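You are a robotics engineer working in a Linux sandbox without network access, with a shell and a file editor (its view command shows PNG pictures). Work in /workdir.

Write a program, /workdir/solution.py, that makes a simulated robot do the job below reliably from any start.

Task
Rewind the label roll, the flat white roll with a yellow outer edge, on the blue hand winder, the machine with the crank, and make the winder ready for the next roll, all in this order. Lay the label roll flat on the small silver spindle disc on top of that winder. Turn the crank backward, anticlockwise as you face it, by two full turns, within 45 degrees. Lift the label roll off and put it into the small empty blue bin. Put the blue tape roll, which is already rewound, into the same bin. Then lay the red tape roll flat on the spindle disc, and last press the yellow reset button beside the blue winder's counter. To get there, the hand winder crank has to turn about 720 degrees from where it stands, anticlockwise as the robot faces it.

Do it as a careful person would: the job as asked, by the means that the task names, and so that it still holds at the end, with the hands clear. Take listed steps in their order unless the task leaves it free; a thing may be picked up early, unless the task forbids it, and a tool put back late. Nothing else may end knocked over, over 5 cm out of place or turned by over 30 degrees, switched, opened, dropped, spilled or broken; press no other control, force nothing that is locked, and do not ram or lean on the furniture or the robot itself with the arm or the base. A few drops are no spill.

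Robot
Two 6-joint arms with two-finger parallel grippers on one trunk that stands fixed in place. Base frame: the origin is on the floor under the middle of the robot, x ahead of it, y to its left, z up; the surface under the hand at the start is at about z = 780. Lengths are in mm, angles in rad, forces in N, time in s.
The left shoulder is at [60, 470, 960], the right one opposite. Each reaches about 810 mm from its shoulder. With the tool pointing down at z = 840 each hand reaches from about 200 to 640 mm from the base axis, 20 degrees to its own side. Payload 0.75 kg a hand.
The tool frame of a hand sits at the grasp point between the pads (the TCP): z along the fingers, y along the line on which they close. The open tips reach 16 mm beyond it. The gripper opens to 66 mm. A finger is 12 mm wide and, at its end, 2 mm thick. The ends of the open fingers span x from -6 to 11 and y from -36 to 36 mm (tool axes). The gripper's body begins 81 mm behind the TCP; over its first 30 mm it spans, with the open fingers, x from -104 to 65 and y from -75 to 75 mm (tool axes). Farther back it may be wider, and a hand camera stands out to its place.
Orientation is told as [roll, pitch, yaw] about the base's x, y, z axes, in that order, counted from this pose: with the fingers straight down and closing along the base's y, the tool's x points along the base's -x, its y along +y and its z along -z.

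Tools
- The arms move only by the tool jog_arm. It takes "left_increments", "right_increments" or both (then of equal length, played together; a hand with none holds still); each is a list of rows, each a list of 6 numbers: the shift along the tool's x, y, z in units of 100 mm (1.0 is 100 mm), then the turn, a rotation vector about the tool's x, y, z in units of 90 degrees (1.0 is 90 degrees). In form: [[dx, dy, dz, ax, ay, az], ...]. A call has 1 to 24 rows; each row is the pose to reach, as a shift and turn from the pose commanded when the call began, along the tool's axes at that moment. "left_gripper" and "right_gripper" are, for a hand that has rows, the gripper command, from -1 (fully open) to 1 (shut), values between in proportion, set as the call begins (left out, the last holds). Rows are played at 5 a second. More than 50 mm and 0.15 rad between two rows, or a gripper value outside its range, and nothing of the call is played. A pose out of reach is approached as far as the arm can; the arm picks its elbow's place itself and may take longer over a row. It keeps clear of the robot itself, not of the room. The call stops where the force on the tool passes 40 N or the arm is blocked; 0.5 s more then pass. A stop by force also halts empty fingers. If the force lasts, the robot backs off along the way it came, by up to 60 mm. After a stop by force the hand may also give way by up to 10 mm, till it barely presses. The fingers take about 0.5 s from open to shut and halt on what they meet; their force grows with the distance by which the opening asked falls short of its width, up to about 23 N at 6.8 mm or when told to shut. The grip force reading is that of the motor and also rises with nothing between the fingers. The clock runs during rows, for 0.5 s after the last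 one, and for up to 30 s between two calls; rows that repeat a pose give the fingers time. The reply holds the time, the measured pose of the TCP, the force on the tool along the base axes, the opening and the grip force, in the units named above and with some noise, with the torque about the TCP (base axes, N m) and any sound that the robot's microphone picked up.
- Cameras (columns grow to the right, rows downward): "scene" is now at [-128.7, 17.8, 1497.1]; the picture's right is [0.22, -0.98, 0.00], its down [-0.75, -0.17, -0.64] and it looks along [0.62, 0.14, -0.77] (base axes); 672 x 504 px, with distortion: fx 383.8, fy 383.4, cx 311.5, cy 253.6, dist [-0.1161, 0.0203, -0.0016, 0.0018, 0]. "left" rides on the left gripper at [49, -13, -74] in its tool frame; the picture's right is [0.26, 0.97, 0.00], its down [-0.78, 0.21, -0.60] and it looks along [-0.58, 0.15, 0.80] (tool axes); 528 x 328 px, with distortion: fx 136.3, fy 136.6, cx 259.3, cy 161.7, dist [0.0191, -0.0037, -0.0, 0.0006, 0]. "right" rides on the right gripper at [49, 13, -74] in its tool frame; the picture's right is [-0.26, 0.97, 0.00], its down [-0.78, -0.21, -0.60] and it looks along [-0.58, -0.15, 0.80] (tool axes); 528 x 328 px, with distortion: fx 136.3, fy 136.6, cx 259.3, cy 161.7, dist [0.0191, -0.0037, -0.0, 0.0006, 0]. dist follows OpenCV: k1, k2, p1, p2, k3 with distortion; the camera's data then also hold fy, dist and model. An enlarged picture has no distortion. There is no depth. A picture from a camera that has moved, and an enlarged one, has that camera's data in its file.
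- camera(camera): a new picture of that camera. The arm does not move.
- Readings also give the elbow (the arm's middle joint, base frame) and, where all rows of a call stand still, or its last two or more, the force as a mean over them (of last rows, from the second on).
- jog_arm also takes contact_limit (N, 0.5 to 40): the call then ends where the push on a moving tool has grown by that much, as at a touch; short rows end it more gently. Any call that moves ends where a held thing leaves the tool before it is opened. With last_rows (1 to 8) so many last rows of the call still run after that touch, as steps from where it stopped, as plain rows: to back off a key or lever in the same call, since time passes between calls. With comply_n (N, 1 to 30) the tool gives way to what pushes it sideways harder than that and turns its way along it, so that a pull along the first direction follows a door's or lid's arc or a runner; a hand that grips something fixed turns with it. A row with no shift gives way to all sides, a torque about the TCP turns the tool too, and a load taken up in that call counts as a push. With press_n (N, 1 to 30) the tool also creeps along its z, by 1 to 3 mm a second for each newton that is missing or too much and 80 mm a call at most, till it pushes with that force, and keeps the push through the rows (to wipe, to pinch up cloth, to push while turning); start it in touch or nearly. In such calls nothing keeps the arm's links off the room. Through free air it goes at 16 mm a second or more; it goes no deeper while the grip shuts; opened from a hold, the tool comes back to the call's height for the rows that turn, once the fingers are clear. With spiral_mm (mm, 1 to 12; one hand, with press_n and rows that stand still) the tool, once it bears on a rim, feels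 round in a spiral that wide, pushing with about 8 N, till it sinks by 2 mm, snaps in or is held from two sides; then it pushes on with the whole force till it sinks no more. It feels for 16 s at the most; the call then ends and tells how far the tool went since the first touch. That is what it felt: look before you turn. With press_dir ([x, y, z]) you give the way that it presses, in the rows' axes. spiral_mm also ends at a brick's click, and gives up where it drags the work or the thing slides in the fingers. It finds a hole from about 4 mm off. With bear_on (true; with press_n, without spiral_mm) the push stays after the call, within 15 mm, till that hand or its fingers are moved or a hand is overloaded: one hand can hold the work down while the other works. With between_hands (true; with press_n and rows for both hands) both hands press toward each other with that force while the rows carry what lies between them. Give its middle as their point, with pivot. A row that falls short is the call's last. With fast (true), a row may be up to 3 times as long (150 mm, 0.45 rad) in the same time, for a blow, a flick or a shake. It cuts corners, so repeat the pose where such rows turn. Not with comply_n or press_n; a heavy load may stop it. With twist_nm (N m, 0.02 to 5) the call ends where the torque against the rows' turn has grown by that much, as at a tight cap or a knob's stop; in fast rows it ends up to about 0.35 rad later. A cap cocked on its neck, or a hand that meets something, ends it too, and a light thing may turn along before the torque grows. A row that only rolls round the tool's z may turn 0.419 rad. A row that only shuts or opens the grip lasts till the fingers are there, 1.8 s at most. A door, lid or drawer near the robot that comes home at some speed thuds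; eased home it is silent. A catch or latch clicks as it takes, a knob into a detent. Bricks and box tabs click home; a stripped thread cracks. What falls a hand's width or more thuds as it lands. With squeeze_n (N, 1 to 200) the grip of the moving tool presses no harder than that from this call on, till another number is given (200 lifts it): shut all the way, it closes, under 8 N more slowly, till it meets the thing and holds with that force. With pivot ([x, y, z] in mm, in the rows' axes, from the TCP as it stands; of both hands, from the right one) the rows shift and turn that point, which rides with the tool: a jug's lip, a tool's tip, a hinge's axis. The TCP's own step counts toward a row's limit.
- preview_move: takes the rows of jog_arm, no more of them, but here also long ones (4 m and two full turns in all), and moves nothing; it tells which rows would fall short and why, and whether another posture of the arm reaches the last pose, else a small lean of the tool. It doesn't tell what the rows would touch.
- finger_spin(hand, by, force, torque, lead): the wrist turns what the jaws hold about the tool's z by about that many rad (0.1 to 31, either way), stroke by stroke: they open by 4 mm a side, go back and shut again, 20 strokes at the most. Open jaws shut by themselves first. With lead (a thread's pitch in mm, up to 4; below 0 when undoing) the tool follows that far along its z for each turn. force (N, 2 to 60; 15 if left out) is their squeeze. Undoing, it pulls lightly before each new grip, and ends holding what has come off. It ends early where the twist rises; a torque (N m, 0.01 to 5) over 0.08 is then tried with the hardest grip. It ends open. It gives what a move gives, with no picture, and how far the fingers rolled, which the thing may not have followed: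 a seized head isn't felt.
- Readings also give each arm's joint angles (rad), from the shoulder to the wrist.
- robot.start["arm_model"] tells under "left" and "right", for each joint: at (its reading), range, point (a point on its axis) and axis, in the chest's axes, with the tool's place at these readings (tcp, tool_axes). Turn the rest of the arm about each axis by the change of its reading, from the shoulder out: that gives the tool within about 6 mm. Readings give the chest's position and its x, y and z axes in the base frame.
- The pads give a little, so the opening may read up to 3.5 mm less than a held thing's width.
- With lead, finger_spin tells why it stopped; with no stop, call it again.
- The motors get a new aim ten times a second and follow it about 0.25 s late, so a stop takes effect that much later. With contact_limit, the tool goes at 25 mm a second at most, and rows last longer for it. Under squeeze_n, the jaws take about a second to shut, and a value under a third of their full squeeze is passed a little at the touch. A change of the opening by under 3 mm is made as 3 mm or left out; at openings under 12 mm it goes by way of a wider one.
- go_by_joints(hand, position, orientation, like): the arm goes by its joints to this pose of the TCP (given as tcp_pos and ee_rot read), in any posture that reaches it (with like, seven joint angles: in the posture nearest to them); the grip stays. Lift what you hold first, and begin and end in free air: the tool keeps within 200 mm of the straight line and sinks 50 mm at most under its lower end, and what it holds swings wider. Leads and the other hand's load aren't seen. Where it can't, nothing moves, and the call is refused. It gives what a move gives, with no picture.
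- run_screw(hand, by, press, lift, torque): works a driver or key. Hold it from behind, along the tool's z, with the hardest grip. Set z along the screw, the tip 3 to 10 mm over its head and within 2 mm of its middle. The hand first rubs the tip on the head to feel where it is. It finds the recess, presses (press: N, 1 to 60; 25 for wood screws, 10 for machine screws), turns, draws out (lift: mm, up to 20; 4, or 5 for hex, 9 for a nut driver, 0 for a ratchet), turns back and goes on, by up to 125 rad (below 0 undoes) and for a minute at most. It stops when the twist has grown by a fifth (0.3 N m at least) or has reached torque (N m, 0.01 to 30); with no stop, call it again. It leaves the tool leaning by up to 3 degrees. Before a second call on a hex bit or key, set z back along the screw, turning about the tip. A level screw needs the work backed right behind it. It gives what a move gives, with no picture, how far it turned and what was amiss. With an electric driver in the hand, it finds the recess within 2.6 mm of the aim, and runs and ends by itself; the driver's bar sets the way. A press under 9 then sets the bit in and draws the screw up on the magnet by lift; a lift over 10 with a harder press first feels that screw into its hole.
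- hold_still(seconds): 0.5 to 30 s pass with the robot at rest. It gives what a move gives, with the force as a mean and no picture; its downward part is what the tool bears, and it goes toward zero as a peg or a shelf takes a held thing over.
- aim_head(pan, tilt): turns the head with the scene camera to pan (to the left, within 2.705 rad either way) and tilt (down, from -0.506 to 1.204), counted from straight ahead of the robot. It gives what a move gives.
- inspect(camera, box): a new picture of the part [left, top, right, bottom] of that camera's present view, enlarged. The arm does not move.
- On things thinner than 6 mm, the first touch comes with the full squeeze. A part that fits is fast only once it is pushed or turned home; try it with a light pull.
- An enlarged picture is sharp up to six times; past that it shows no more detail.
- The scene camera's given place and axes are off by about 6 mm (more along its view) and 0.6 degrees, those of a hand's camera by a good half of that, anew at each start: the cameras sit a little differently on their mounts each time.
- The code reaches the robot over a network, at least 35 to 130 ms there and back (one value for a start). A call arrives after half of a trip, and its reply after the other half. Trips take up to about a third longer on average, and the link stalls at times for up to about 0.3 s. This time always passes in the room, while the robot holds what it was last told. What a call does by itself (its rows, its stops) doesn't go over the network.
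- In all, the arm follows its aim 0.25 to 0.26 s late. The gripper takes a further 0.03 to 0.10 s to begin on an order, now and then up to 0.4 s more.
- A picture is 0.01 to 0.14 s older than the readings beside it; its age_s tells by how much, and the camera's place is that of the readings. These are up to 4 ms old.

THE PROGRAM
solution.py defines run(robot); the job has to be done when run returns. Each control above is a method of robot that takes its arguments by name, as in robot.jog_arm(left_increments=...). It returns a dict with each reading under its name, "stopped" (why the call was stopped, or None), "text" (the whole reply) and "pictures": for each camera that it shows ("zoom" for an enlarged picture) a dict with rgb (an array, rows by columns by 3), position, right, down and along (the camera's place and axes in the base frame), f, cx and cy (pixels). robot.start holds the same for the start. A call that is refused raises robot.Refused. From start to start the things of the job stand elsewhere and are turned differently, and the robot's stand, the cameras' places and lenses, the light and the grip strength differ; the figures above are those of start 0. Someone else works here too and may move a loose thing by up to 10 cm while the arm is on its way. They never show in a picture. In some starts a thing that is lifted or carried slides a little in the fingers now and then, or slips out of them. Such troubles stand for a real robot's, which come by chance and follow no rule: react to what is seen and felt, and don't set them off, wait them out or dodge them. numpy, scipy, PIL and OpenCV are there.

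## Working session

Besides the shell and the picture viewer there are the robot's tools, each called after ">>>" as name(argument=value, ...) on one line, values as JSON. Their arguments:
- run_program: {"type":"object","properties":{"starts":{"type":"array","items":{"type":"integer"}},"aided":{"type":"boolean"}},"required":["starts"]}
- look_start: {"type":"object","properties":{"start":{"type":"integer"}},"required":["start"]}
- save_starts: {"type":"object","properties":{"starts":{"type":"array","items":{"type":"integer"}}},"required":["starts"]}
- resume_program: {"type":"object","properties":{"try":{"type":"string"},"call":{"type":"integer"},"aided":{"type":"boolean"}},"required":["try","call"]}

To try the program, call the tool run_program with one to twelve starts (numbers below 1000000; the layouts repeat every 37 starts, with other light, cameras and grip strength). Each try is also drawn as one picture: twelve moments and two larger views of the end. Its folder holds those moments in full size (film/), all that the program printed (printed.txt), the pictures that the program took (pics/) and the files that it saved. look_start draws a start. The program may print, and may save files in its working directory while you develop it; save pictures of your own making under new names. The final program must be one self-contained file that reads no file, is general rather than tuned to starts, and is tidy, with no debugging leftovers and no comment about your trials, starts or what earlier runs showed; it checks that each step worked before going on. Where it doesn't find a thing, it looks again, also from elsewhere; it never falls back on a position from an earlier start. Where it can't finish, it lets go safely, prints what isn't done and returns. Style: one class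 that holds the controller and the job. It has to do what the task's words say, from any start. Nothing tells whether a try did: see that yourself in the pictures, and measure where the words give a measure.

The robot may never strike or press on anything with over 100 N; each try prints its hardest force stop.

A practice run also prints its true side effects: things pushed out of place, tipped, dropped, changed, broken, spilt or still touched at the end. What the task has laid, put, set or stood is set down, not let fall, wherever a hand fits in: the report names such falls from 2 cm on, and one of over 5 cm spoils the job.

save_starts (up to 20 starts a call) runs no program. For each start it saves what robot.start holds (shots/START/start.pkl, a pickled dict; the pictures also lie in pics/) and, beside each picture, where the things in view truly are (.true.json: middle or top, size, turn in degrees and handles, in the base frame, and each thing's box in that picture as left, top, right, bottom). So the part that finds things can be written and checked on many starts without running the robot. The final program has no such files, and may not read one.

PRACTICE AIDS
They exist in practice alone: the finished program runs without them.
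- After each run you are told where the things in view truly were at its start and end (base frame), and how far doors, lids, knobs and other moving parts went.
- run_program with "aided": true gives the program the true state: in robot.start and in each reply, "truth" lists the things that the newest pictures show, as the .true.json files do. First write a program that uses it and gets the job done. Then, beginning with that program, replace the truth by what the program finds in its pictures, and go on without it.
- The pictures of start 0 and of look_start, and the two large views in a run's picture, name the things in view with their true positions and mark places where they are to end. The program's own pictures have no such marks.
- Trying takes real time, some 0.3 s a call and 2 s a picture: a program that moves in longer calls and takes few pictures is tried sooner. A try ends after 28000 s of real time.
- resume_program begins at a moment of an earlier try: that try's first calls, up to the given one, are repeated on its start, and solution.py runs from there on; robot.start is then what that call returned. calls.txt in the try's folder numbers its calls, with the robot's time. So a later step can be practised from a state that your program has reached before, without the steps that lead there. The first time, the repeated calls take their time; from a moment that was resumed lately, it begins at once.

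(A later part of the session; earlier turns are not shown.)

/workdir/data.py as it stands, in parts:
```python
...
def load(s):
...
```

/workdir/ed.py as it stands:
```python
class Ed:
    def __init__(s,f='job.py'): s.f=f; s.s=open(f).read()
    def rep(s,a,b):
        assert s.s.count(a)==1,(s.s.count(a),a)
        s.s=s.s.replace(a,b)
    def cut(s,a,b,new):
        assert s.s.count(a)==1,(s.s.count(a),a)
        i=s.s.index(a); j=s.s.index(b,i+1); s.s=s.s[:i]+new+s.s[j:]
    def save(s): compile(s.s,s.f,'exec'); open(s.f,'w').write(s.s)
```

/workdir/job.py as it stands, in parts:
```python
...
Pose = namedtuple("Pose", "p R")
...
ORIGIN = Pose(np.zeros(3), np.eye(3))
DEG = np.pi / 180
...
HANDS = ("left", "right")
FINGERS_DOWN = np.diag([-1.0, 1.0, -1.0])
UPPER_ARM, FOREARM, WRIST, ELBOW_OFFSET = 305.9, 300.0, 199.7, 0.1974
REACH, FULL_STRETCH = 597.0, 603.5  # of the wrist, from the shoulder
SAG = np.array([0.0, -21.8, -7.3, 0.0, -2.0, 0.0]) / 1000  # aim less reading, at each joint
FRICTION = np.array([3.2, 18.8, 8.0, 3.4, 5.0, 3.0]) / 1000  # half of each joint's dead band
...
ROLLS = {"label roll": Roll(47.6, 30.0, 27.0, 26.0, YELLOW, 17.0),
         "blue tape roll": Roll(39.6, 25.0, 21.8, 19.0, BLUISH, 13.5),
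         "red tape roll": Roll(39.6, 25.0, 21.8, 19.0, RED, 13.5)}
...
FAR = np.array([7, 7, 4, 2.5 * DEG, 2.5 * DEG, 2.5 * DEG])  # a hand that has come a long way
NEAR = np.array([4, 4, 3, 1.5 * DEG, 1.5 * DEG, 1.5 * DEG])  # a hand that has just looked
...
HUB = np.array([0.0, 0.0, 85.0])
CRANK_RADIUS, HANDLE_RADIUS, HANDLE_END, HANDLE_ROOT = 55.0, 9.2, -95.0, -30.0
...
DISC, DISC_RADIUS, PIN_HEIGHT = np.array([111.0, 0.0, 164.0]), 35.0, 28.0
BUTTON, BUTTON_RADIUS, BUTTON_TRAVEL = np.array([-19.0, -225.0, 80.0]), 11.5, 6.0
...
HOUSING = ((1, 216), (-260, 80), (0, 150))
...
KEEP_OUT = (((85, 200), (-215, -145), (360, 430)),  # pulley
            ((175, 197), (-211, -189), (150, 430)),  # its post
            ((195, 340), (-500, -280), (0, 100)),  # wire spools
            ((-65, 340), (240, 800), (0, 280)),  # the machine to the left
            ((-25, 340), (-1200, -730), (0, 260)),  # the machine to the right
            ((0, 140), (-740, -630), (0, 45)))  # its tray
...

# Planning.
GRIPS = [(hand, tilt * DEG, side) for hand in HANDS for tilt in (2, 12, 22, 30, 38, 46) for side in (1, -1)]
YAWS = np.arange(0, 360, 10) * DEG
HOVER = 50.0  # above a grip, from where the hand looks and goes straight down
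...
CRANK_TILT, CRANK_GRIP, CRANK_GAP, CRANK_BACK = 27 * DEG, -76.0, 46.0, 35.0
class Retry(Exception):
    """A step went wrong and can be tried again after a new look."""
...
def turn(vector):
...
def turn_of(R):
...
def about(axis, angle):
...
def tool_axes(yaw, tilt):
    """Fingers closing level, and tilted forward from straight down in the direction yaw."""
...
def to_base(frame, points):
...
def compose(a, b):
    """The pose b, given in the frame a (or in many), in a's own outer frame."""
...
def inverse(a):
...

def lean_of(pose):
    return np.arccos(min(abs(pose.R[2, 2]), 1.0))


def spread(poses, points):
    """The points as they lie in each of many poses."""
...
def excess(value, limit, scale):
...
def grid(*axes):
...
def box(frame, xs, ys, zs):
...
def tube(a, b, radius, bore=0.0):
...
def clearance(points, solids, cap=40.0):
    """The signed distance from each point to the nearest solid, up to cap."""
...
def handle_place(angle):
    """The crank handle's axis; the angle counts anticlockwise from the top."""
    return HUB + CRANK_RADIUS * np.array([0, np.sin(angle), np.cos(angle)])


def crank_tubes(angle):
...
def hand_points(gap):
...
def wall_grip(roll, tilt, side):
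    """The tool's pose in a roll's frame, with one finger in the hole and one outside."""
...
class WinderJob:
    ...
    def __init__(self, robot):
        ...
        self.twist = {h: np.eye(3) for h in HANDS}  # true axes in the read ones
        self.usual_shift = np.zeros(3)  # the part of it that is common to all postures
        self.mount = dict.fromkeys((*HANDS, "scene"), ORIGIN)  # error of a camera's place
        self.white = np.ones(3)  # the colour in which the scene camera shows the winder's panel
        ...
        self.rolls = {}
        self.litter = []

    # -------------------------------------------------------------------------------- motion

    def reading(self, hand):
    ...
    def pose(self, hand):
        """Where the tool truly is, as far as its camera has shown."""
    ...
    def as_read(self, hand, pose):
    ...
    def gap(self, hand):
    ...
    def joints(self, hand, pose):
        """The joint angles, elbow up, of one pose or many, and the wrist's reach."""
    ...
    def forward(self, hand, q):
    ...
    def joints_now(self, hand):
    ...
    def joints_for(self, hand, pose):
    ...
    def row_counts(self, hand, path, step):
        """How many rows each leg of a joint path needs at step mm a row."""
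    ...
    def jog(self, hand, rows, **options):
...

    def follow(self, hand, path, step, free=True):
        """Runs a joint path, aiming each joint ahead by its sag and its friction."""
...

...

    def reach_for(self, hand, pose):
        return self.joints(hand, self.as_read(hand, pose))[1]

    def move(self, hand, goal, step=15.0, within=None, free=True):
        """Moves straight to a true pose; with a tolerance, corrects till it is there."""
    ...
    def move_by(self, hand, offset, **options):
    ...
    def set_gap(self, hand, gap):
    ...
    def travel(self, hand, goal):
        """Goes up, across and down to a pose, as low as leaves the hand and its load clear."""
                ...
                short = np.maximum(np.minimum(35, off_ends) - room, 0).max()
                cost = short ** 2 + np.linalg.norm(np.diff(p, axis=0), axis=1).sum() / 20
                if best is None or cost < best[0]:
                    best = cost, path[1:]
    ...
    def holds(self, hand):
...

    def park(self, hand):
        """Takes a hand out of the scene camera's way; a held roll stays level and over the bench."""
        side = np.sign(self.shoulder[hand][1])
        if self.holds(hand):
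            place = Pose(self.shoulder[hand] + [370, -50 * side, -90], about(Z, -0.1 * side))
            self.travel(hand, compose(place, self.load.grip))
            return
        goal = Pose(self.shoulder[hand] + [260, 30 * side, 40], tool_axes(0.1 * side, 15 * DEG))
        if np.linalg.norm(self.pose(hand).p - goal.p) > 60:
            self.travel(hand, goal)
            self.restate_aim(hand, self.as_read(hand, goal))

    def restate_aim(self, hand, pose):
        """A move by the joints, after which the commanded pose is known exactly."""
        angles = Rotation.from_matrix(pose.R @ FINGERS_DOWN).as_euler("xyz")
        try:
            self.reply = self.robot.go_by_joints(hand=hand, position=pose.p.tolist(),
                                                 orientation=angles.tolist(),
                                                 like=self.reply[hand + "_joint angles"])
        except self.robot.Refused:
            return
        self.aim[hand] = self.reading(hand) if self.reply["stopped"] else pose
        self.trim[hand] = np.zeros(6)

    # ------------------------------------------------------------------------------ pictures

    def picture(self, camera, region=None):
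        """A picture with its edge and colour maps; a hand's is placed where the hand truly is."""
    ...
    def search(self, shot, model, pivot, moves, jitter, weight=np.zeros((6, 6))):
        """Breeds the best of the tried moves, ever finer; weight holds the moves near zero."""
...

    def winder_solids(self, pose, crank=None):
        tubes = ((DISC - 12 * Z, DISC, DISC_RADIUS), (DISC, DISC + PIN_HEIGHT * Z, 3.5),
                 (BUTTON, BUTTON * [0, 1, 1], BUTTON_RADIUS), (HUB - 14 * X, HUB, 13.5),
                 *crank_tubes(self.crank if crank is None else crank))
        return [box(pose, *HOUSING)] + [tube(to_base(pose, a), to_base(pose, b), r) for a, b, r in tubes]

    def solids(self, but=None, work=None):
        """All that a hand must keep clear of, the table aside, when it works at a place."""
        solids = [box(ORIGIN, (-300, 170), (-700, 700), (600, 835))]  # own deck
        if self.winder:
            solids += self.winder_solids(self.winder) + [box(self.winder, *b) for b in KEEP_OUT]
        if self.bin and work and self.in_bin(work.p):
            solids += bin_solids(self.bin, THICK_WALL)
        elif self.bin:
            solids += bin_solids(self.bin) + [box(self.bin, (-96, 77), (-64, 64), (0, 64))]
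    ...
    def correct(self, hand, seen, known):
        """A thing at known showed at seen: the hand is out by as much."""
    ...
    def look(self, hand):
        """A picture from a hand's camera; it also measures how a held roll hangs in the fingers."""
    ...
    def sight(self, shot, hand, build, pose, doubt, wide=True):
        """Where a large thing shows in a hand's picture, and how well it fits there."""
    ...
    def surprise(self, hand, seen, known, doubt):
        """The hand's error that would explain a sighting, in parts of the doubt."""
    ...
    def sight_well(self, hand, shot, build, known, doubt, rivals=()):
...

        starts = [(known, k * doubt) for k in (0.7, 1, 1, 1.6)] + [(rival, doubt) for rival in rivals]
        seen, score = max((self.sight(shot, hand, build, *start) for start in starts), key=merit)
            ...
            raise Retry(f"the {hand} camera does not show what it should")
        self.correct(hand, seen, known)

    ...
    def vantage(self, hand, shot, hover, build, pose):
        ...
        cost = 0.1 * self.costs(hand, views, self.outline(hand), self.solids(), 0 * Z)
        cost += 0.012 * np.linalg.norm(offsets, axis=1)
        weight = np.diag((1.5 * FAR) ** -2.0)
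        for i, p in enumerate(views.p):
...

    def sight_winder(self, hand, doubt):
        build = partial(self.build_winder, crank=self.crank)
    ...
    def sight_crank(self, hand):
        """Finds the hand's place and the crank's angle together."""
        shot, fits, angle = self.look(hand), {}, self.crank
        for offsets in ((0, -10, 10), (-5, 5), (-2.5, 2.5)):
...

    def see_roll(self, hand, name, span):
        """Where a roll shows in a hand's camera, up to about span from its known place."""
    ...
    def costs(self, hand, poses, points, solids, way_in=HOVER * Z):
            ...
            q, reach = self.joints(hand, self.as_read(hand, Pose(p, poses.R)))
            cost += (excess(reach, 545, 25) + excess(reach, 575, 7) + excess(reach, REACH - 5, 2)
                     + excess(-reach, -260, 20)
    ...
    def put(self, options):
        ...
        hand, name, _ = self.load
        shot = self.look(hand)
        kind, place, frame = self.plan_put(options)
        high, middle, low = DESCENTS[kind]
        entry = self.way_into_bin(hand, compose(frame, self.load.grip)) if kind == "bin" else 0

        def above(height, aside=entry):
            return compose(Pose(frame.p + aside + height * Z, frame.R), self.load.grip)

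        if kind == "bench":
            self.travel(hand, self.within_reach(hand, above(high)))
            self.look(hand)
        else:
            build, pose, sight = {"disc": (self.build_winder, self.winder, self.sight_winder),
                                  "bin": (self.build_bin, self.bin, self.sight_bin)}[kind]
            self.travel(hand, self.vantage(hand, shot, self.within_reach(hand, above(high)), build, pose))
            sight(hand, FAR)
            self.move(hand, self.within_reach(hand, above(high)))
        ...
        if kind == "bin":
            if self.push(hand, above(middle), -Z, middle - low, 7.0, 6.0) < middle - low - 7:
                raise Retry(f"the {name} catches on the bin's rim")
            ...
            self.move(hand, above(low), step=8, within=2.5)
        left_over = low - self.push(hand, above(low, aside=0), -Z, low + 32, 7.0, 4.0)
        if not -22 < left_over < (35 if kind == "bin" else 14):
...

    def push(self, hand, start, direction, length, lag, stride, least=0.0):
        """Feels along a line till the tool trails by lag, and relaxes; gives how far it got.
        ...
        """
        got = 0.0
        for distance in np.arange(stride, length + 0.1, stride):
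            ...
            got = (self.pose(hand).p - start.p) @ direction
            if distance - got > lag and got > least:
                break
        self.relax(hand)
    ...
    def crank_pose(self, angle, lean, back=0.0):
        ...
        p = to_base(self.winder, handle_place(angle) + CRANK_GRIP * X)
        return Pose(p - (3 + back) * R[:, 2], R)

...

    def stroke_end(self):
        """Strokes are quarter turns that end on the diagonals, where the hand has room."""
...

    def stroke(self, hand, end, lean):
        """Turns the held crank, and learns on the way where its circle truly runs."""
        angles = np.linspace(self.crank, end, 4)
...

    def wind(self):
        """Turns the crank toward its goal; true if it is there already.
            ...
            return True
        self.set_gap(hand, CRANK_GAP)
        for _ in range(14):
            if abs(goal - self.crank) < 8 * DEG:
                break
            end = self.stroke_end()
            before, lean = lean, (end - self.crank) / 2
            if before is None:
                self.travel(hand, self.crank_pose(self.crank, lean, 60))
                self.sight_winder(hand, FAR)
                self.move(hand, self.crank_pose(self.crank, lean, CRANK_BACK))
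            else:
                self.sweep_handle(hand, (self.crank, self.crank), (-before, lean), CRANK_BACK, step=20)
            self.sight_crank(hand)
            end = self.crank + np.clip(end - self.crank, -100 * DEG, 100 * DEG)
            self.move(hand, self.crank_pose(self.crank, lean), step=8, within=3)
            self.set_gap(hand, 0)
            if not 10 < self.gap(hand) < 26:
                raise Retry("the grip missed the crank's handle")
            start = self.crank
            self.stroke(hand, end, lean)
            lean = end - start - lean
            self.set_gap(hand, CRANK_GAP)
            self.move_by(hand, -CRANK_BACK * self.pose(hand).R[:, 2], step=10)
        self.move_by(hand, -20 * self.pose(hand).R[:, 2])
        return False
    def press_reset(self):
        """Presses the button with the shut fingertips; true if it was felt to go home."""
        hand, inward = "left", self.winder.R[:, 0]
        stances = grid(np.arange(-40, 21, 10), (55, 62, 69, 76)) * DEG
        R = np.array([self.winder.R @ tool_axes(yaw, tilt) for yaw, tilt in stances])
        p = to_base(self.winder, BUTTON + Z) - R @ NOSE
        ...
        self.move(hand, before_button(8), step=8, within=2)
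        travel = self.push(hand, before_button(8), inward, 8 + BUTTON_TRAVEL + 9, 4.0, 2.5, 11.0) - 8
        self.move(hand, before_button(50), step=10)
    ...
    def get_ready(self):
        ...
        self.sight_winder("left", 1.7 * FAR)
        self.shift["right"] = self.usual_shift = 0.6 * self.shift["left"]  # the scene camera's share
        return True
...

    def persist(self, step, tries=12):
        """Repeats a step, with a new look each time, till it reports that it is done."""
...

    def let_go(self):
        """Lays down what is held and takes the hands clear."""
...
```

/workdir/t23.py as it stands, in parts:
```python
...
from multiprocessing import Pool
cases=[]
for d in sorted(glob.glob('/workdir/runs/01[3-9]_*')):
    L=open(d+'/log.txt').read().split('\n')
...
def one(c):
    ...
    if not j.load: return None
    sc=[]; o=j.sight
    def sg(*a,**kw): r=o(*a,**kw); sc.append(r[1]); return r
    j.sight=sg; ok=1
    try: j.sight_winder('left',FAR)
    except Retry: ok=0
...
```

```bash
cd /workdir; cat > t25.py <<'E'
import glob,re,numpy as np
np.set_printoptions(precision=1,suppress=True,linewidth=200)
A=[];B=[]
for d in sorted(glob.glob('/workdir/runs/01[3-9]_*')):
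    L=open(d+'/log.txt').read().split('\n'); first=None; last=None
    for i,l in enumerate(L):
        if ' corr l' in l:
            v=[np.array(x.split(),float) for x in re.findall(r'\[([^\]]*)\]',l)]
            cur=np.r_[v[2],v[3]]
            if first is None: first=cur
            ctx=[x for x in L[max(0,i-4):i] if 'travel l' in x]
            if ctx and any('vantage' in x for x in L[i-4:i]) and float(re.search(r'\[\S+ \S+ (\S+)\]',ctx[0])[1])>990:
                A.append(np.r_[v[0],v[1]]); B.append(cur-first)
            last=cur
A=np.array(A);B=np.array(B)
print(len(A)); print('prior  ',A.mean(0),A.std(0),np.abs(A).max(0)); print('vs first',B.mean(0),B.std(0),np.abs(B).max(0))
E
python3 t25.py; grep -n "corr l\|vantage\|EXC\|load #" runs/014_start22/log.txt | cut -c1-200 | head -50
```

```text
47
prior   [ 4.7 -2.8  1.7  0.4 -0.6  0.3] [4.7 4.1 3.8 1.4 1.6 1.2] [15.3 13.  10.4  3.9  4.1  3.4]
vs first [ 2.1 -3.1  2.4 -0.6  0.8  0.1] [1.9 4.1 1.6 1.3 1.  0.8] [ 5.7 11.8  6.4  4.8  3.3  2.4]
14:c19 t26  corr l [-11.8 17.6 -7.1] [0.4 3.1 1.1] shift [-11.8 17.6 -7.1] tw [-0.5 3.1 -1.0]
27:c25 t40    corr l [3.6 -8.6 9.7] [-2.9 1.8 0.0] shift [-8.2 9.0 2.6] tw [0.9 0.3 -2.2]
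31:c28 t42    corr l [1.2 0.0 -1.3] [-0.2 0.7 0.0] shift [-7.0 9.0 1.3] tw [1.5 0.1 -2.6]
37:c33 t48    load #12 [0.82 0.89] d [1.4 -5.5 -1.6] [-0.3 1.4 -0.0] grip [-1.8 41.7 15.8] gap 17.4
38:c33 t48    vantage #12 [0 -30 0]
40:c35 t55    load #13 [0.77 0.95] d [0.4 2.2 -1.5] [-0.8 1.1 -0.0] grip [-2.6 39.2 17.8] gap 17.4
41:c35 t55    sight_well #13 EXC Retry('the left camera does not show what it should') ['[0.23 0.99]', '[0.24 1.00]', '[0.34 0.53]', '[0.23 1.00]']
42:c35 t55    put #13 EXC Retry('the left camera does not show what it should') ['[0.23 0.99]', '[0.24 1.00]', '[0.34 0.53]', '[0.23 1.00]']
43:c35 t55   bring #13 EXC Retry('the left camera does not show what it should') ['[0.23 0.99]', '[0.24 1.00]', '[0.34 0.53]', '[0.23 1.00]']
52:c38 t61    load #15 [0.78 0.90] d [-1.4 -0.2 0.3] [1.5 -3.0 -0.0] grip [-0.3 39.9 16.5] gap 17.4
53:c38 t61    vantage #15 [0 -30 0]
55:c40 t70    load #16 [0.78 0.94] d [2.0 -0.4 -0.8] [-1.1 2.6 -0.0] grip [-3.2 39.9 18.0] gap 17.4
56:c40 t70    sight_well #16 EXC Retry('the left camera does not show what it should') ['[0.30 0.97]', '[0.34 0.89]', '[0.28 0.86]', '[0.37 0.90]']
57:c40 t70    put #16 EXC Retry('the left camera does not show what it should') ['[0.30 0.97]', '[0.34 0.89]', '[0.28 0.86]', '[0.37 0.90]']
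58:c40 t70   bring #16 EXC Retry('the left camera does not show what it should') ['[0.30 0.97]', '[0.34 0.89]', '[0.28 0.86]', '[0.37 0.90]']
67:c43 t75    load #18 [0.77 0.89] d [-1.4 0.3 0.6] [0.9 -2.6 0.0] grip [-1.0 39.9 16.8] gap 17.4
68:c43 t75    vantage #18 [0 -30 0]
70:c45 t84    load #19 [0.79 0.93] d [2.0 0.4 0.8] [-0.7 -0.3 0.0] grip [-2.9 39.3 16.5] gap 17.4
71:c45 t84    sight_well #19 EXC Retry('the left camera does not show what it should') ['[0.29 0.94]', '[0.28 0.96]', '[0.30 0.83]', '[0.25 0.99]']
72:c45 t84    put #19 EXC Retry('the left camera does not show what it should') ['[0.29 0.94]', '[0.28 0.96]', '[0.30 0.83]', '[0.25 0.99]']
73:c45 t84   bring #19 EXC Retry('the left camera does not show what it should') ['[0.29 0.94]', '[0.28 0.96]', '[0.30 0.83]', '[0.25 0.99]']
82:c48 t89    load #21 [0.81 0.90] d [-1.6 -0.2 -2.0] [0.3 -0.4 0.0] grip [-1.1 39.5 18.2] gap 17.4
83:c48 t89    vantage #21 [0 -30 0]
85:c50 t98    load #22 [0.80 0.94] d [1.5 -0.5 1.5] [-0.7 0.8 -0.0] grip [-2.8 39.8 17.2] gap 17.4
86:c50 t98    sight_well #22 EXC Retry('the left camera does not show what it should') ['[0.25 1.00]', '[0.24 1.00]', '[0.25 1.00]', '[0.26 1.00]']
87:c50 t98    put #22 EXC Retry('the left camera does not show what it should') ['[0.25 1.00]', '[0.24 1.00]', '[0.25 1.00]', '[0.26 1.00]']
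88:c50 t98   bring #22 EXC Retry('the left camera does not show what it should') ['[0.25 1.00]', '[0.24 1.00]', '[0.25 1.00]', '[0.26 1.00]']
97:c53 t103    load #24 [0.79 0.88] d [-1.6 0.8 -0.3] [1.4 -0.4 -0.0] grip [-1.1 39.4 16.6] gap 17.4
98:c53 t103    vantage #24 [0 -30 0]
100:c55 t112    load #25 [0.75 0.93] d [2.1 -0.7 0.5] [-1.1 -0.9 -0.0] grip [-2.9 39.8 16.9] gap 17.4
101:c55 t112    sight_well #25 EXC Retry('the left camera does not show what it should') ['[0.36 0.91]', '[0.39 0.88]', '[0.40 0.88]', '[0.38 0.90]']
102:c55 t112    put #25 EXC Retry('the left camera does not show what it should') ['[0.36 0.91]', '[0.39 0.88]', '[0.40 0.88]', '[0.38 0.90]']
103:c55 t112   bring #25 EXC Retry('the left camera does not show what it should') ['[0.36 0.91]', '[0.39 0.88]', '[0.40 0.88]', '[0.38 0.90]']
112:c58 t116    load #27 [0.78 0.88] d [-2.0 0.7 -1.2] [1.4 0.6 -0.0] grip [-1.1 39.5 17.1] gap 17.4
113:c58 t116    vantage #27 [0 -30 0]
115:c60 t126    load #28 [0.78 0.93] d [1.3 -0.7 -0.1] [-1.7 3.4 0.0] grip [-3.4 39.6 18.2] gap 17.4
116:c60 t126    corr l [-1.4 -2.8 -4.1] [3.9 2.4 -1.3] shift [-8.4 6.2 -2.8] tw [-0.9 2.6 0.7]
120:c65 t130    load #29 [0.77 0.94] d [0.4 -0.2 -0.2] [-1.2 -0.2 -0.0] grip [-3.7 39.4 19.2] gap 17.4
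121:c65 t130    corr l [-0.1 1.5 -0.1] [0.0 -0.1 0.0] shift [-8.5 7.7 -2.9] tw [-0.9 2.5 0.7]
145:c85 t156   corr l [-7.1 10.5 -1.9] [-0.6 0.5 1.0] shift [-15.6 18.2 -4.8] tw [-0.7 3.3 -0.3]
148:c87 t158   corr l [0.9 -0.2 -0.3] [0.1 -0.2 0.1] shift [-14.7 18.1 -5.1] tw [-0.9 3.2 -0.4]
158:c97 t174   corr l [-1.5 1.2 2.4] [0.2 0.8 0.4] shift [-13.9 19.0 -2.9] tw [-0.9 4.0 -0.0]
168:c109 t197   corr l [-3.2 10.5 1.4] [0.6 -0.3 2.3] shift [-4.2 12.2 3.7] tw [-2.4 5.4 -1.4]
178:c121 t221   sight_crank #36 EXC Retry('the crank is not where it should be') ['[0.32 0.24]', '[0.32 0.33]', '[0.36 0.65]', '[0.30 0.29]', '[0.44 0.38]', '[0.36 0.67]']
179:c121 t221   wind #36 EXC Retry('the crank is not where it should be') ['[0.32 0.24]', '[0.32 0.33]', '[0.36 0.65]', '[0.30 0.29]', '[0.44 0.38]', '[0.36 0.67]']
182:c123 t224   withdraw #36 EXC Refused('row 1 steps farther than a row can; nothing moved') []
185:c125 t224   withdraw #36 EXC Refused('row 1 steps farther than a row can; nothing moved') []
188:c127 t225   withdraw #36 EXC Refused('row 1 steps farther than a row can; nothing moved') []
191:c129 t226   withdraw #36 EXC Refused('row 1 steps farther than a row can; nothing moved') []
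194:c131 t227   withdraw #36 EXC Refused('row 1 steps farther than a row can; nothing moved') []
```

```bash
cd /workdir; python3 - <<'E'
from ed import Ed
e=Ed('t23.py')
e.rep("    sc=[]; o=j.sight\n","""    if HOME:
        l=[l for l in open(d+'/log.txt') if ' corr l' in l][0]; w=[np.array(x.split(),float) for x in re.findall(r'\\[([^\\]]*)\\]',l)]
        old=j.pose('left'); j.shift['left']=w[2]+BIAS; j.twist['left']=turn(w[3]*DEG); sh['frame']=compose(compose(j.pose('left'),inverse(old)),sh['frame'])
    sc=[]; o=j.sight
""")
e.rep("cases=[]\n","cases=[]; HOME=0; BIAS=0; D=FAR\n")
e.rep("j.sight_winder('left',FAR)","j.sight_winder('left',D)")
e.save()
E
time python3 t23.py "HOME=1"
```

```text
52 fail 0 mean [ 1.55 -0.01  0.29] rms [2.1  1.12 1.17] score [0.51 0.62 0.71]
Counter({'[0 -30 0]': 25, '[0 0 0]': 18, '[0 -60 0]': 8, '[-30 -90 0]': 1})
real	0m25.804s
user	0m43.503s
sys	0m5.200s
```

```bash
cd /workdir; sed -n 165,181p runs/014_start22/log.txt | cut -c1-200; grep -n "" runs/014_start22/calls.txt | sed -n 112,126p | cut -c1-260; cat runs/014_start22/printed.txt | head -20
```

```text
c104 t188   stroke #34 shift [-1.0 1.7 2.2] F [-10 2 2]
c105 t189   gap l 46 -> 45.6
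c106 t191   move l [474 358 842] err [-0.4 -0.8 1.1] 0.6d n 1 F [12 -1 -11]
c109 t197   corr l [-3.2 10.5 1.4] [0.6 -0.3 2.3] shift [-4.2 12.2 3.7] tw [-2.4 5.4 -1.4]
c109 t197   sight_crank #35 135 truth -132.8 [0.37 0.39 0.48 0.50 0.40 0.52 0.50]
c110 t201   move l [487 332 828] err [-0.8 1.2 -0.6] 0.4d n 1 F [-7 5 6]
c111 t202   gap l 0 -> 15.7
c112 t204   sweep [135 165] err [-3.1 -0.6 -4.1] F [10 -10 -12]
c113 t206   sweep [165 195] err [-0.1 2.2 0.8] F [8 -6 -1]
c115 t213   sweep [195 225] err [-10.4 -4.7 -9.7] F [-10 -2 5]
c116 t213   stroke #35 shift [9.5 18.0 13.2] F [-6 -0 4]
c117 t214   gap l 46 -> 45.1
c118 t216   move l [472 280 851] err [0.7 1.4 2.0] 0.3d n 1 F [10 -5 -10]
c121 t221   sight_crank #36 EXC Retry('the crank is not where it should be') ['[0.32 0.24]', '[0.32 0.33]', '[0.36 0.65]', '[0.30 0.29]', '[0.44 0.38]', '[0.36 0.67]']
c121 t221   wind #36 EXC Retry('the crank is not where it should be') ['[0.32 0.24]', '[0.32 0.33]', '[0.36 0.65]', '[0.30 0.29]', '[0.44 0.38]', '[0.36 0.67]']
c121 t221  withdraw 
c122 t224   gap l 46 -> 46.2
112:112 203.7 s jog_arm
113:113 205.7 s jog_arm
114:114 211.3 s jog_arm
115:115 212.7 s jog_arm
116:116 213.4 s jog_arm
117:117 214.4 s jog_arm
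118:118 215.8 s jog_arm
119:119 220.0 s jog_arm
120:120 220.8 s jog_arm
121:121 220.9 s camera
122:122 223.7 s jog_arm
123:123 224.5 s jog_arm
124:124 225.4 s jog_arm
125:125 226.2 s jog_arm
126:126 227.1 s jog_arm
A step went wrong: the left camera does not show what it should
A step went wrong: the left camera does not show what it should
A step went wrong: the left camera does not show what it should
A step went wrong: the left camera does not show what it should
A step went wrong: the left camera does not show what it should
A step went wrong: the crank is not where it should be
A step went wrong: row 1 steps farther than a row can; nothing moved
A step went wrong: row 1 steps farther than a row can; nothing moved
A step went wrong: row 1 steps farther than a row can; nothing moved
A step went wrong: row 1 steps farther than a row can; nothing moved
A step went wrong: row 1 steps farther than a row can; nothing moved
A step went wrong: row 1 steps farther than a row can; nothing moved
A step went wrong: row 1 steps farther than a row can; nothing moved
A step went wrong: row 1 steps farther than a row can; nothing moved
A step went wrong: row 1 steps farther than a row can; nothing moved
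A step went wrong: row 1 steps farther than a row can; nothing moved
A step went wrong: row 1 steps farther than a row can; nothing moved
A step went wrong: row 1 steps farther than a row can; nothing moved
A step went wrong: row 1 steps farther than a row can; nothing moved
A step went wrong: row 1 steps farther than a row can; nothing moved
```

```bash
cd /workdir; python3 - <<'E'
from ed import Ed
e=Ed()
# geometry helper
e.rep('''def lean_of(pose):''','''def blend(a, b, count):
    """So many poses along the straight way from a to b, the last of them b."""
    t = np.arange(1, count + 1)[:, None] / count
    return Pose(a.p + t * (b.p - a.p), a.R @ turn(t * turn_of(a.R.T @ b.R)))


def lean_of(pose):''')
e.rep("    return HUB + CRANK_RADIUS * np.array([0, np.sin(angle), np.cos(angle)])\n","    return HUB + CRANK_RADIUS * about(X, -angle) @ Z\n")
e.rep("for tilt in (2, 12, 22, 30, 38, 46) for side in (1, -1)]","for tilt in TILTS for side in (1, -1)]")
e.rep("# Planning.\n","# Planning.\nTILTS = (2, 12, 22, 30, 38, 46, 54)\n")
e.rep("REACH, FULL_STRETCH = 597.0, 603.5  # of the wrist, from the shoulder\n","LONG_REACH, REACH, FULL_STRETCH = 555.0, 597.0, 603.5  # of the wrist, from the shoulder\n")
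e.rep("        self.usual_shift = np.zeros(3)  # the part of it that is common to all postures\n","""        self.usual_shift = np.zeros(3)  # the part of the shift that is common to all postures
        self.error_at_winder = None  # the left hand's shift and twist in front of the winder
""")
e.rep("        self.litter = []\n\n    # ---","        self.litter = []\n        self.setbacks = 0  # in the present step\n\n    # ---")
e.cut("    def follow(self, hand, path, step, free=True):","    def reach_for(self",'''    def play(self, hand, poses):
        """Commands these poses one after another, in rows no longer than the robot allows."""
        aims = [self.aim[hand]]
        for pose in poses:
            p, R = compose(inverse(aims[-1]), pose)
            count = 1 + int(max(np.linalg.norm(p) / 46, np.linalg.norm(turn_of(R)) / 0.135))
            aims += [Pose(*parts) for parts in zip(*blend(aims[-1], pose, count))]
        for first in range(1, len(aims), 24):
            rows = [compose(inverse(self.aim[hand]), aim) for aim in aims[first:first + 24]]
            self.jog(hand, [np.r_[p / 100, turn_of(R) / (np.pi / 2)] for p, R in rows])
            self.aim[hand] = compose(self.aim[hand], rows[-1])
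            p, R = compose(inverse(self.aim[hand]), self.reading(hand))
            if np.linalg.norm(p) > 70 or np.linalg.norm(turn_of(R)) > 0.3:
                self.aim[hand], self.trim[hand] = self.reading(hand), np.zeros(6)
                raise Retry(f"the {hand} arm falls short of its way")

    def follow(self, hand, path, step, free=True, restarts=2):
        """Runs a joint path, aiming each joint ahead by its sag and its friction.

        In a stretched arm that friction can read as a force that stops a free move; it is restarted.
        """
        now = self.joints_now(hand)
        path = np.vstack([now, path])
        along = np.r_[0, np.cumsum(self.row_counts(hand, path, step) + 1e-6)]
        marks = np.linspace(0, along[-1], int(np.ceil(along[-1])) + 1)
        path = np.stack([np.interp(marks, along, column) for column in path.T], 1)
        aims, bias = [], SAG + self.trim[hand]
        slack = np.clip((self.joints(hand, self.aim[hand])[0] - now - bias) / FRICTION, -1, 1)
        for before, q in zip(path, path[1:]):
            slack = np.clip(slack + (q - before) / 0.001, -1, 1)
            aims.append(self.forward(hand, q + bias + FRICTION * slack))
        try:
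            self.play(hand, aims)
        except Retry as why:
            now, reach = self.joints(hand, self.reading(hand))
            if not (free and restarts and reach > LONG_REACH and "force" in str(why)):
                raise
            passed = np.linalg.norm(path[:-1] - now, axis=1).argmin()
            self.follow(hand, path[passed + 1:], step, free, restarts - 1)
            return
        if free:
            error = (path[-1] - self.joints_now(hand)) * (np.abs(slack) == 1)
            self.trim[hand] = np.clip(self.trim[hand] + 0.5 * error, -0.04, 0.04)

    def line(self, hand, start, end):
        """The joint path of a straight move between two true poses."""
        return self.joints_for(hand, blend(start, end, 8))

''')
e.rep("""                cost = short ** 2 + np.linalg.norm(np.diff(p, axis=0), axis=1).sum() / 20
""","""                straight = min(0.3, path[0, 4], path[-1, 4]) - path[:, 4].min()  # of the wrist
                cost = (short ** 2 + excess(straight, 0, 0.02)
                        + np.linalg.norm(np.diff(p, axis=0), axis=1).sum() / 20)
""")
e.cut("    def park(self, hand):","    # ------------------------------------------------------------------------------ pictures",'''    def park(self, hand):
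        """Takes a hand out of the scene camera's way; a held roll stays level and over the bench."""
        side = np.sign(self.shoulder[hand][1])
        if self.holds(hand):
            place = Pose(self.shoulder[hand] + [345, -10 * side, -90], np.eye(3))
            frame = self.best_yaw(hand, self.load.grip, place, self.gap(hand), self.solids())[1]
            self.travel(hand, compose(frame, self.load.grip))
            return
        goal = Pose(self.shoulder[hand] + [260, 30 * side, 40], tool_axes(0.1 * side, 15 * DEG))
        if np.linalg.norm(self.pose(hand).p - goal.p) > 60:
            self.travel(hand, goal)
            self.restate_aim(hand, self.as_read(hand, goal))

    def restate_aim(self, hand, pose):
        """A move by the joints into the usual posture, after which the commanded pose is known."""
        angles = Rotation.from_matrix(pose.R @ FINGERS_DOWN).as_euler("xyz")
        mirror = -np.sign(self.shoulder[hand][1])
        posture = np.insert(self.joints(hand, pose)[0] * [mirror, 1, 1, mirror, 1, mirror], 2, 0)
        try:
            self.reply = self.robot.go_by_joints(hand=hand, position=pose.p.tolist(),
                                                 orientation=angles.tolist(), like=posture.tolist())
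        except self.robot.Refused:
            return
        self.aim[hand] = self.reading(hand) if self.reply["stopped"] else pose
        self.trim[hand] = np.zeros(6)

''')
# crank solids apart
e.cut("    def winder_solids(self, pose, crank=None):","        if self.bin and work",'''    def winder_solids(self, pose, crank=None):
        """The housing with what stands out from it; the last two solids are the crank."""
        tubes = ((DISC - 12 * Z, DISC, DISC_RADIUS), (DISC, DISC + PIN_HEIGHT * Z, 3.5),
                 (BUTTON, BUTTON * [0, 1, 1], BUTTON_RADIUS), (HUB - 14 * X, HUB, 13.5),
                 *crank_tubes(self.crank if crank is None else crank))
        return [box(pose, *HOUSING)] + [tube(to_base(pose, a), to_base(pose, b), r) for a, b, r in tubes]

    def solids(self, but=None, work=None):
        """All that a hand must keep clear of, the table aside, when it works at a place."""
        solids = [box(ORIGIN, (-300, 170), (-700, 700), (600, 835))]  # own deck
        if self.winder:
            solids += self.winder_solids(self.winder)[:-2 if but == "crank" else None]
            solids += [box(self.winder, *b) for b in KEEP_OUT]
''')
# sighting
e.cut("        starts = [(known, k * doubt) for k in (0.7, 1, 1, 1.6)]","        self.correct(hand, seen, known)",'''        fits = [self.sight(shot, hand, build, rival, doubt) for rival in rivals]
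        for scales in ((0.7, 1, 1, 1.6), (1, 1, 1.3, 1.3, 1.6, 1.6, 2, 2)):
            fits += [self.sight(shot, hand, build, known, scale * doubt) for scale in scales]
            seen, score = max(fits, key=merit)
            if score > 0.55:
                break
        if score < 0.4 or np.abs(self.surprise(hand, seen, known, doubt)).max() > 4.5:
            raise Retry(f"the {hand} camera does not show what it should")
''')
e.rep("        cost += 0.012 * np.linalg.norm(offsets, axis=1)\n","        cost += 0.012 * np.linalg.norm(offsets, axis=1) + 0.4 * self.setbacks * self.random.random(len(cost))\n")
e.rep('''    def sight_winder(self, hand, doubt):''','''    def expect_winder(self):
        """At the winder the left hand will be out by about as much as it was there before."""
        self.shift["left"], self.twist["left"] = self.error_at_winder

    def sight_winder(self, hand, doubt):''')
e.cut("        shot, fits, angle = self.look(hand), {}, self.crank","    def see_roll",'''        shot = self.look(hand)
        for doubt in (NEAR, FAR):
            fits, angle = {}, self.crank
            for offsets in ((0, -10, 10), (-5, 5), (-2.5, 2.5)):
                for crank in angle + np.array(offsets) * DEG:
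                    build = partial(self.build_winder, crank=crank)
                    fits[crank] = self.sight(shot, hand, build, self.winder, doubt)
                angle = max(fits, key=lambda crank: fits[crank][1])
            seen, score = fits[angle]
            if score > 0.45:
                self.crank = angle
                self.correct(hand, seen, self.winder)
                return
        raise Retry("the crank is not where it should be")

''')
e.rep("excess(reach, 545, 25) + excess(reach, 575, 7)","excess(reach, LONG_REACH - 15, 18) + excess(reach, 575, 7)")
# put
e.rep('''        shot = self.look(hand)
        kind, place, frame = self.plan_put(options)
''','''        if options[0][0] == "disc" and hand == "left":
            self.expect_winder()
        shot = self.look(hand)
        kind, place, frame = self.plan_put(options)
''')
e.rep("self.push(hand, above(middle), -Z, middle - low, 7.0, 6.0) < middle - low - 7:","self.push(hand, above(middle), -Z, middle - low, 6.0, 12.0) < middle - low - 12:")
e.rep("self.push(hand, above(low, aside=0), -Z, low + 32, 7.0, 4.0)","self.push(hand, above(low, aside=0), -Z, low + 32, 4.0, 7.0, low - 6, 14.0)")
e.cut("    def push(self, hand, start","        got = 0.0",'''    def push(self, hand, start, direction, length, stride, lag, least=0.0, early_lag=np.inf):
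        """Feels along a line till the tool trails by lag, and relaxes; gives how far it got.

        Short of the least distance, where no touch is due yet, the tool has to trail by early_lag.
        """
''')
e.rep("            if distance - got > lag and got > least:\n","            if distance - got > (lag if got >= least else early_lag):\n")
e.rep("def push(self, hand, start, direction, length, stride, lag, least=0.0,","def push(self, hand, start, direction, length, stride, lag, least=-np.inf,")
e.rep("8 + BUTTON_TRAVEL + 9, 4.0, 2.5, 11.0)","8 + BUTTON_TRAVEL + 9, 2.5, 4.0, 11.0)")
# crank
e.rep("        return Pose(p - (3 + back) * R[:, 2], R)","        return Pose(p - (3 + back) * R[..., 2], R)")
e.cut("    def stroke_end(self):","    def stroke(self",'''    def plan_stroke(self, hand):
        """The angle to turn the crank to with the next grip, and the hand's lean at its start."""
        to_go = self.crank_goal - self.crank
        lengths = np.sign(to_go) * np.minimum(np.arange(30, 91, 15) * DEG, abs(to_go))
        lengths, leans = grid(lengths, np.arange(-40, 66, 5) * DEG).T
        cost, solids = -np.abs(lengths) / (6 * DEG), self.solids(but="crank")
        for turned in np.outer((0, 0.5, 1), lengths):
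            poses = self.crank_pose(self.crank + turned, leans - turned)
            cost += self.costs(hand, poses, hand_points(CRANK_GAP), solids, -CRANK_BACK * poses.R[..., 2]) / 2
        return self.crank + lengths[cost.argmin()], leans[cost.argmin()]

    def sweep_handle(self, hand, angles, leans, back, **options):
        poses = self.crank_pose(np.linspace(*angles, 13), np.linspace(*leans, 13), back)
        self.follow(hand, self.joints_for(hand, poses)[1:], **options)

''')
e.cut('''        """Turns the held crank, and learns on the way''',"    def wind(self)",'''        """Turns the held crank, giving way to where its circle is felt to run."""
        angles, shift = np.linspace(self.crank, end, 4), self.shift[hand]
        leans = lean + self.crank - angles
        for i in range(3):
            self.crank = angles[i + 1]
            self.sweep_handle(hand, angles[i:i + 2], leans[i:i + 2], 0, step=13, free=False)
            error = self.pose(hand).p - self.crank_pose(self.crank, leans[i + 1]).p
            along = self.winder.R @ [0, np.cos(self.crank), -np.sin(self.crank)]
            self.shift[hand] = self.shift[hand] - error + along * (error @ along)
        self.shift[hand] = shift
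        self.relax(hand)

''')
e.cut("        self.set_gap(hand, CRANK_GAP)\n        for _ in range(14):","        self.move_by(hand, -20 * self.pose",'''        self.set_gap(hand, CRANK_GAP)
        self.expect_winder()
        for _ in range(24):
            if abs(goal - self.crank) < 8 * DEG:
                break
            last_lean, (end, lean) = lean, self.plan_stroke(hand)
            if last_lean is None:
                self.travel(hand, self.crank_pose(self.crank, lean, 60))
                self.sight_winder(hand, FAR)
                self.move(hand, self.crank_pose(self.crank, lean, CRANK_BACK))
            else:
                self.sweep_handle(hand, (self.crank, self.crank), (last_lean, lean), CRANK_BACK, step=20)
            self.sight_crank(hand)
            self.move(hand, self.crank_pose(self.crank, lean), step=8, within=3)
            self.set_gap(hand, 0)
            if not 10 < self.gap(hand) < 26:
                raise Retry("the grip missed the crank's handle")
            start = self.crank
            self.stroke(hand, end, lean)
            lean -= end - start
            self.set_gap(hand, CRANK_GAP)
            self.move_by(hand, -CRANK_BACK * self.pose(hand).R[:, 2], step=10)
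''')
e.rep('''        hand, inward = "left", self.winder.R[:, 0]
''','''        hand, inward = "left", self.winder.R[:, 0]
        self.expect_winder()
''')
e.rep('''        self.shift["right"] = self.usual_shift''','''        self.error_at_winder = self.shift["left"], self.twist["left"]
        self.shift["right"] = self.usual_shift''')
e.cut("    def persist(self, step, tries=12):","    def let_go",'''    def persist(self, step, tries=20):
        """Repeats a step, with a new look each time, till it reports that it is done."""
        troubled, self.setbacks = False, 0
        for _ in range(tries):
            try:
                if troubled:
                    troubled = False
                    self.withdraw()
                if step():
                    return True
            except (Retry, self.robot.Refused) as why:
                troubled, self.setbacks = True, self.setbacks + 1
                print(f"A step went wrong: {why}")
        return False

''')
e.save()
E
cat > t26.py <<'E'
import plan,job,sys
from off import *
j=plan.make(22); j.litter=[]; j.rolls={}; j.bin=None
for w in((579,290),(579,340),(579,390),(629,290),(629,390)):
  j.winder=Pose(np.r_[w,780.],np.eye(3))
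  for a0 in (0,40):
    j.crank=a0*DEG; j.crank_goal=j.crank+4*np.pi; o=''; n=0; qm=9; rm=0; cm=99; q3=0
    while abs(j.crank_goal-j.crank)>8*DEG:
        e,l=j.plan_stroke('left'); t=np.linspace(0,e-j.crank,9); P=j.crank_pose(j.crank+t,l-t); q,r=j.joints('left',P)
        pts=spread(P,hand_points(46)); c=np.minimum(clearance(pts,j.solids('crank')),pts[...,2]-780)[:,hand_points(46)[:,2]<-30].min()
        qm=min(qm,q[:,4].min()); rm=max(rm,r.max()); cm=min(cm,c); q3=max(q3,np.abs(q[:,3]).max())
        o+=f' {j.crank/DEG%360:.0f}:{l/DEG:.0f}>{(l-e+j.crank)/DEG:.0f}'; j.crank=e; n+=1
    print(w,n,o,f'| q4 {qm:.2f} r {rm:.0f} room {cm:.0f} q3 {q3:.1f}')
j.winder=Pose(np.r_[579,390,780.],np.eye(3)); j.crank=90*DEG
for hand in HANDS:
  side=np.sign(j.shoulder[hand][1])
  for off in((345,-10,-90),(345,-10,-60),(370,60,-90)):
    o=''
    for tilt in job.TILTS:
        g=wall_grip(ROLLS['label roll'],tilt*DEG,1); c,fr=j.best_yaw(hand,g,Pose(j.shoulder[hand]+np.array(off)*[1,side,1],np.eye(3)),17,j.solids())
        q,r=j.joints(hand,compose(fr,g)); o+=f' | {c:.0f} y{turn_of(fr.R)[2]/DEG:.0f} q4 {q[4]:.2f}'
    print(hand,off,o)
E
python3 t26.py
```

```text
(579, 290) 8  0:65>-25 90:65>-25 180:55>-35 270:60>-30 0:65>-25 90:65>-25 180:55>-35 270:60>-30 | q4 0.21 r 526 room 5 q3 1.3
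(579, 290) 8  40:60>-30 130:60>-30 220:55>-35 310:65>-25 40:60>-30 130:60>-30 220:55>-35 310:65>-25 | q4 0.20 r 522 room 18 q3 1.4
(579, 340) 8  0:65>-25 90:65>-25 180:55>-35 270:65>-25 0:65>-25 90:65>-25 180:55>-35 270:65>-25 | q4 0.21 r 495 room 5 q3 1.3
(579, 340) 8  40:60>-30 130:60>-30 220:55>-35 310:65>-25 40:60>-30 130:60>-30 220:55>-35 310:65>-25 | q4 0.22 r 486 room 18 q3 1.4
(579, 390) 8  0:65>-25 90:60>-30 180:55>-35 270:65>-25 0:65>-25 90:60>-30 180:55>-35 270:65>-25 | q4 0.23 r 461 room 5 q3 1.4
(579, 390) 8  40:65>-25 130:60>-30 220:55>-35 310:65>-25 40:65>-25 130:60>-30 220:55>-35 310:65>-25 | q4 0.22 r 453 room 18 q3 1.4
(629, 290) 8  0:65>-25 90:60>-30 180:55>-35 270:45>-45 0:65>-25 90:60>-30 180:55>-35 270:45>-45 | q4 0.30 r 542 room 5 q3 1.2
(629, 290) 8  40:60>-30 130:60>-30 220:55>-35 310:50>-40 40:60>-30 130:60>-30 220:55>-35 310:50>-40 | q4 0.30 r 542 room 18 q3 1.1
(629, 390) 8  0:65>-25 90:60>-30 180:55>-35 270:60>-30 0:65>-25 90:60>-30 180:55>-35 270:60>-30 | q4 0.33 r 496 room 5 q3 1.3
(629, 390) 8  40:65>-25 130:60>-30 220:55>-35 310:60>-30 40:65>-25 130:60>-30 220:55>-35 310:60>-30 | q4 0.32 r 489 room 18 q3 1.3
left (345, -10, -90)  | 0 y0 q4 0.93 | 0 y0 q4 0.72 | 0 y-10 q4 0.52 | 0 y-20 q4 0.45 | 2 y-30 q4 0.54 | 4 y-70 q4 1.09 | 5 y-70 q4 1.18
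left (345, -10, -60)  | 0 y0 q4 1.03 | 0 y0 q4 0.83 | 0 y0 q4 0.60 | 0 y20 q4 0.48 | 1 y-20 q4 0.47 | 3 y-30 q4 0.63 | 4 y-80 q4 1.34
left (370, 60, -90)  | 0 y0 q4 0.98 | 0 y0 q4 0.76 | 0 y0 q4 0.54 | 0 y-10 q4 0.47 | 2 y-10 q4 0.41 | 4 y-50 q4 0.99 | 5 y-50 q4 1.07
right (345, -10, -90)  | 0 y0 q4 0.94 | 0 y0 q4 0.72 | 0 y-10 q4 0.54 | 0 y-20 q4 0.49 | 2 y-20 q4 0.45 | 4 y-70 q4 1.13 | 5 y-70 q4 1.21
right (345, -10, -60)  | 0 y0 q4 1.04 | 0 y0 q4 0.83 | 0 y0 q4 0.61 | 0 y-10 q4 0.49 | 1 y-10 q4 0.37 | 3 y-20 q4 0.53 | 4 y-80 q4 1.37
right (370, 60, -90)  | 0 y0 q4 0.96 | 0 y0 q4 0.74 | 0 y-20 q4 0.55 | 0 y-30 q4 0.49 | 2 y-30 q4 0.43 | 4 y-80 q4 1.13 | 4 y-80 q4 1.21
```

```bash
cd /workdir; python3 - <<'E'
from ed import Ed
e=Ed()
e.cut("        cost, solids = -np.abs(lengths) / (6 * DEG)","    def sweep_handle",'''        solids, outline, costs = self.solids(but="crank"), hand_points(CRANK_GAP), []
        for turned in np.outer(np.linspace(0, 1, 7), lengths):
            poses = self.crank_pose(self.crank + turned, leans - turned)
            costs.append(self.costs(hand, poses, outline, solids, -CRANK_BACK * poses.R[..., 2]))
        best = np.argmin(np.max(costs, 0) + np.mean(costs, 0) - np.abs(lengths) / (12 * DEG))
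        return self.crank + lengths[best], leans[best]

''')
e.save()
E
python3 t26.py | head -10; python3 - <<'E'
import job,re
s=open('/workdir/t26.py').read().split("j.winder=Pose(np.r_[579,390")[0]
job.CRANK_TILT=23*job.DEG; job.CRANK_GRIP=-80.; exec(s)
E
```

```text
(579, 290) 9  0:60>-30 90:60>0 150:55>-5 210:55>-35 300:55>-35 30:65>-25 120:55>-5 180:55>-35 270:55>-35 | q4 0.27 r 520 room 5 q3 1.3
(579, 290) 9  40:65>-25 130:55>-5 190:55>-35 280:55>-35 10:65>-25 100:60>0 160:50>-10 220:55>-35 310:55>-35 | q4 0.28 r 519 room 6 q3 1.2
(579, 340) 9  0:60>-30 90:60>0 150:55>-5 210:55>-35 300:55>-35 30:65>-25 120:60>0 180:55>-35 270:55>-35 | q4 0.30 r 484 room 5 q3 1.3
(579, 340) 9  40:65>-25 130:60>0 190:50>-40 280:55>-35 10:60>-30 100:60>0 160:50>-10 220:55>-35 310:55>-35 | q4 0.27 r 484 room 10 q3 1.4
(579, 390) 9  0:55>-35 90:60>-30 180:40>-35 255:50>-40 345:55>-35 75:60>-30 165:45>-30 240:50>-40 330:10>-20 | q4 0.23 r 444 room 15 q3 1.4
(579, 390) 9  40:60>-30 130:60>0 190:50>-40 280:50>-40 10:55>-35 100:60>-30 190:50>-40 280:50>-40 10:15>-15 | q4 0.22 r 445 room 10 q3 1.4
(629, 290) 9  0:60>-30 90:65>-25 180:50>-40 270:40>-35 345:55>-35 75:65>-25 165:50>-25 240:50>-40 330:5>-25 | q4 0.31 r 543 room 9 q3 1.3
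(629, 290) 8  40:60>-30 130:60>-30 220:55>-35 310:50>-40 40:60>-30 130:60>-30 220:55>-35 310:50>-40 | q4 0.30 r 542 room 18 q3 1.1
(629, 390) 8  0:55>-35 90:60>-30 180:45>-45 270:50>-40 0:55>-35 90:60>-30 180:45>-45 270:50>-40 | q4 0.33 r 486 room 13 q3 1.4
(629, 390) 8  40:55>-35 130:55>-35 220:50>-40 310:50>-40 40:55>-35 130:55>-35 220:50>-40 310:50>-40 | q4 0.32 r 482 room 21 q3 1.3
(579, 290) 8  0:60>-30 90:65>-25 180:50>-40 270:55>-35 0:60>-30 90:65>-25 180:50>-40 270:55>-35 | q4 0.31 r 529 room 11 q3 1.3
(579, 290) 8  40:65>-25 130:65>-25 220:55>-35 310:55>-35 40:65>-25 130:65>-25 220:55>-35 310:55>-35 | q4 0.31 r 522 room 11 q3 1.1
(579, 340) 9  0:60>-30 90:65>-25 180:40>-35 255:50>-40 345:55>-35 75:65>-25 165:55>-35 255:50>-40 345:-5>-20 | q4 0.31 r 486 room 8 q3 1.2
(579, 340) 8  40:60>-30 130:60>-30 220:55>-35 310:55>-35 40:60>-30 130:60>-30 220:55>-35 310:55>-35 | q4 0.32 r 487 room 16 q3 1.2
(579, 390) 8  0:55>-35 90:60>-30 180:45>-45 270:50>-40 0:55>-35 90:60>-30 180:45>-45 270:50>-40 | q4 0.34 r 455 room 15 q3 1.4
(579, 390) 8  40:55>-35 130:60>-30 220:50>-40 310:50>-40 40:55>-35 130:60>-30 220:50>-40 310:50>-40 | q4 0.33 r 451 room 16 q3 1.2
(629, 290) 9  0:55>-35 90:60>-30 180:45>-45 270:35>-40 345:50>-40 75:60>-30 165:50>-40 255:40>-35 330:5>-25 | q4 0.40 r 542 room 13 q3 1.3
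(629, 290) 8  40:60>-30 130:60>-30 220:50>-40 310:45>-45 40:60>-30 130:60>-30 220:50>-40 310:45>-45 | q4 0.41 r 546 room 16 q3 1.2
(629, 390) 8  0:50>-40 90:55>-35 180:45>-45 270:50>-40 0:50>-40 90:55>-35 180:45>-45 270:50>-40 | q4 0.44 r 496 room 15 q3 1.3
(629, 390) 8  40:55>-35 130:55>-35 220:50>-40 310:50>-40 40:55>-35 130:55>-35 220:50>-40 310:50>-40 | q4 0.42 r 492 room 16 q3 1.2
```

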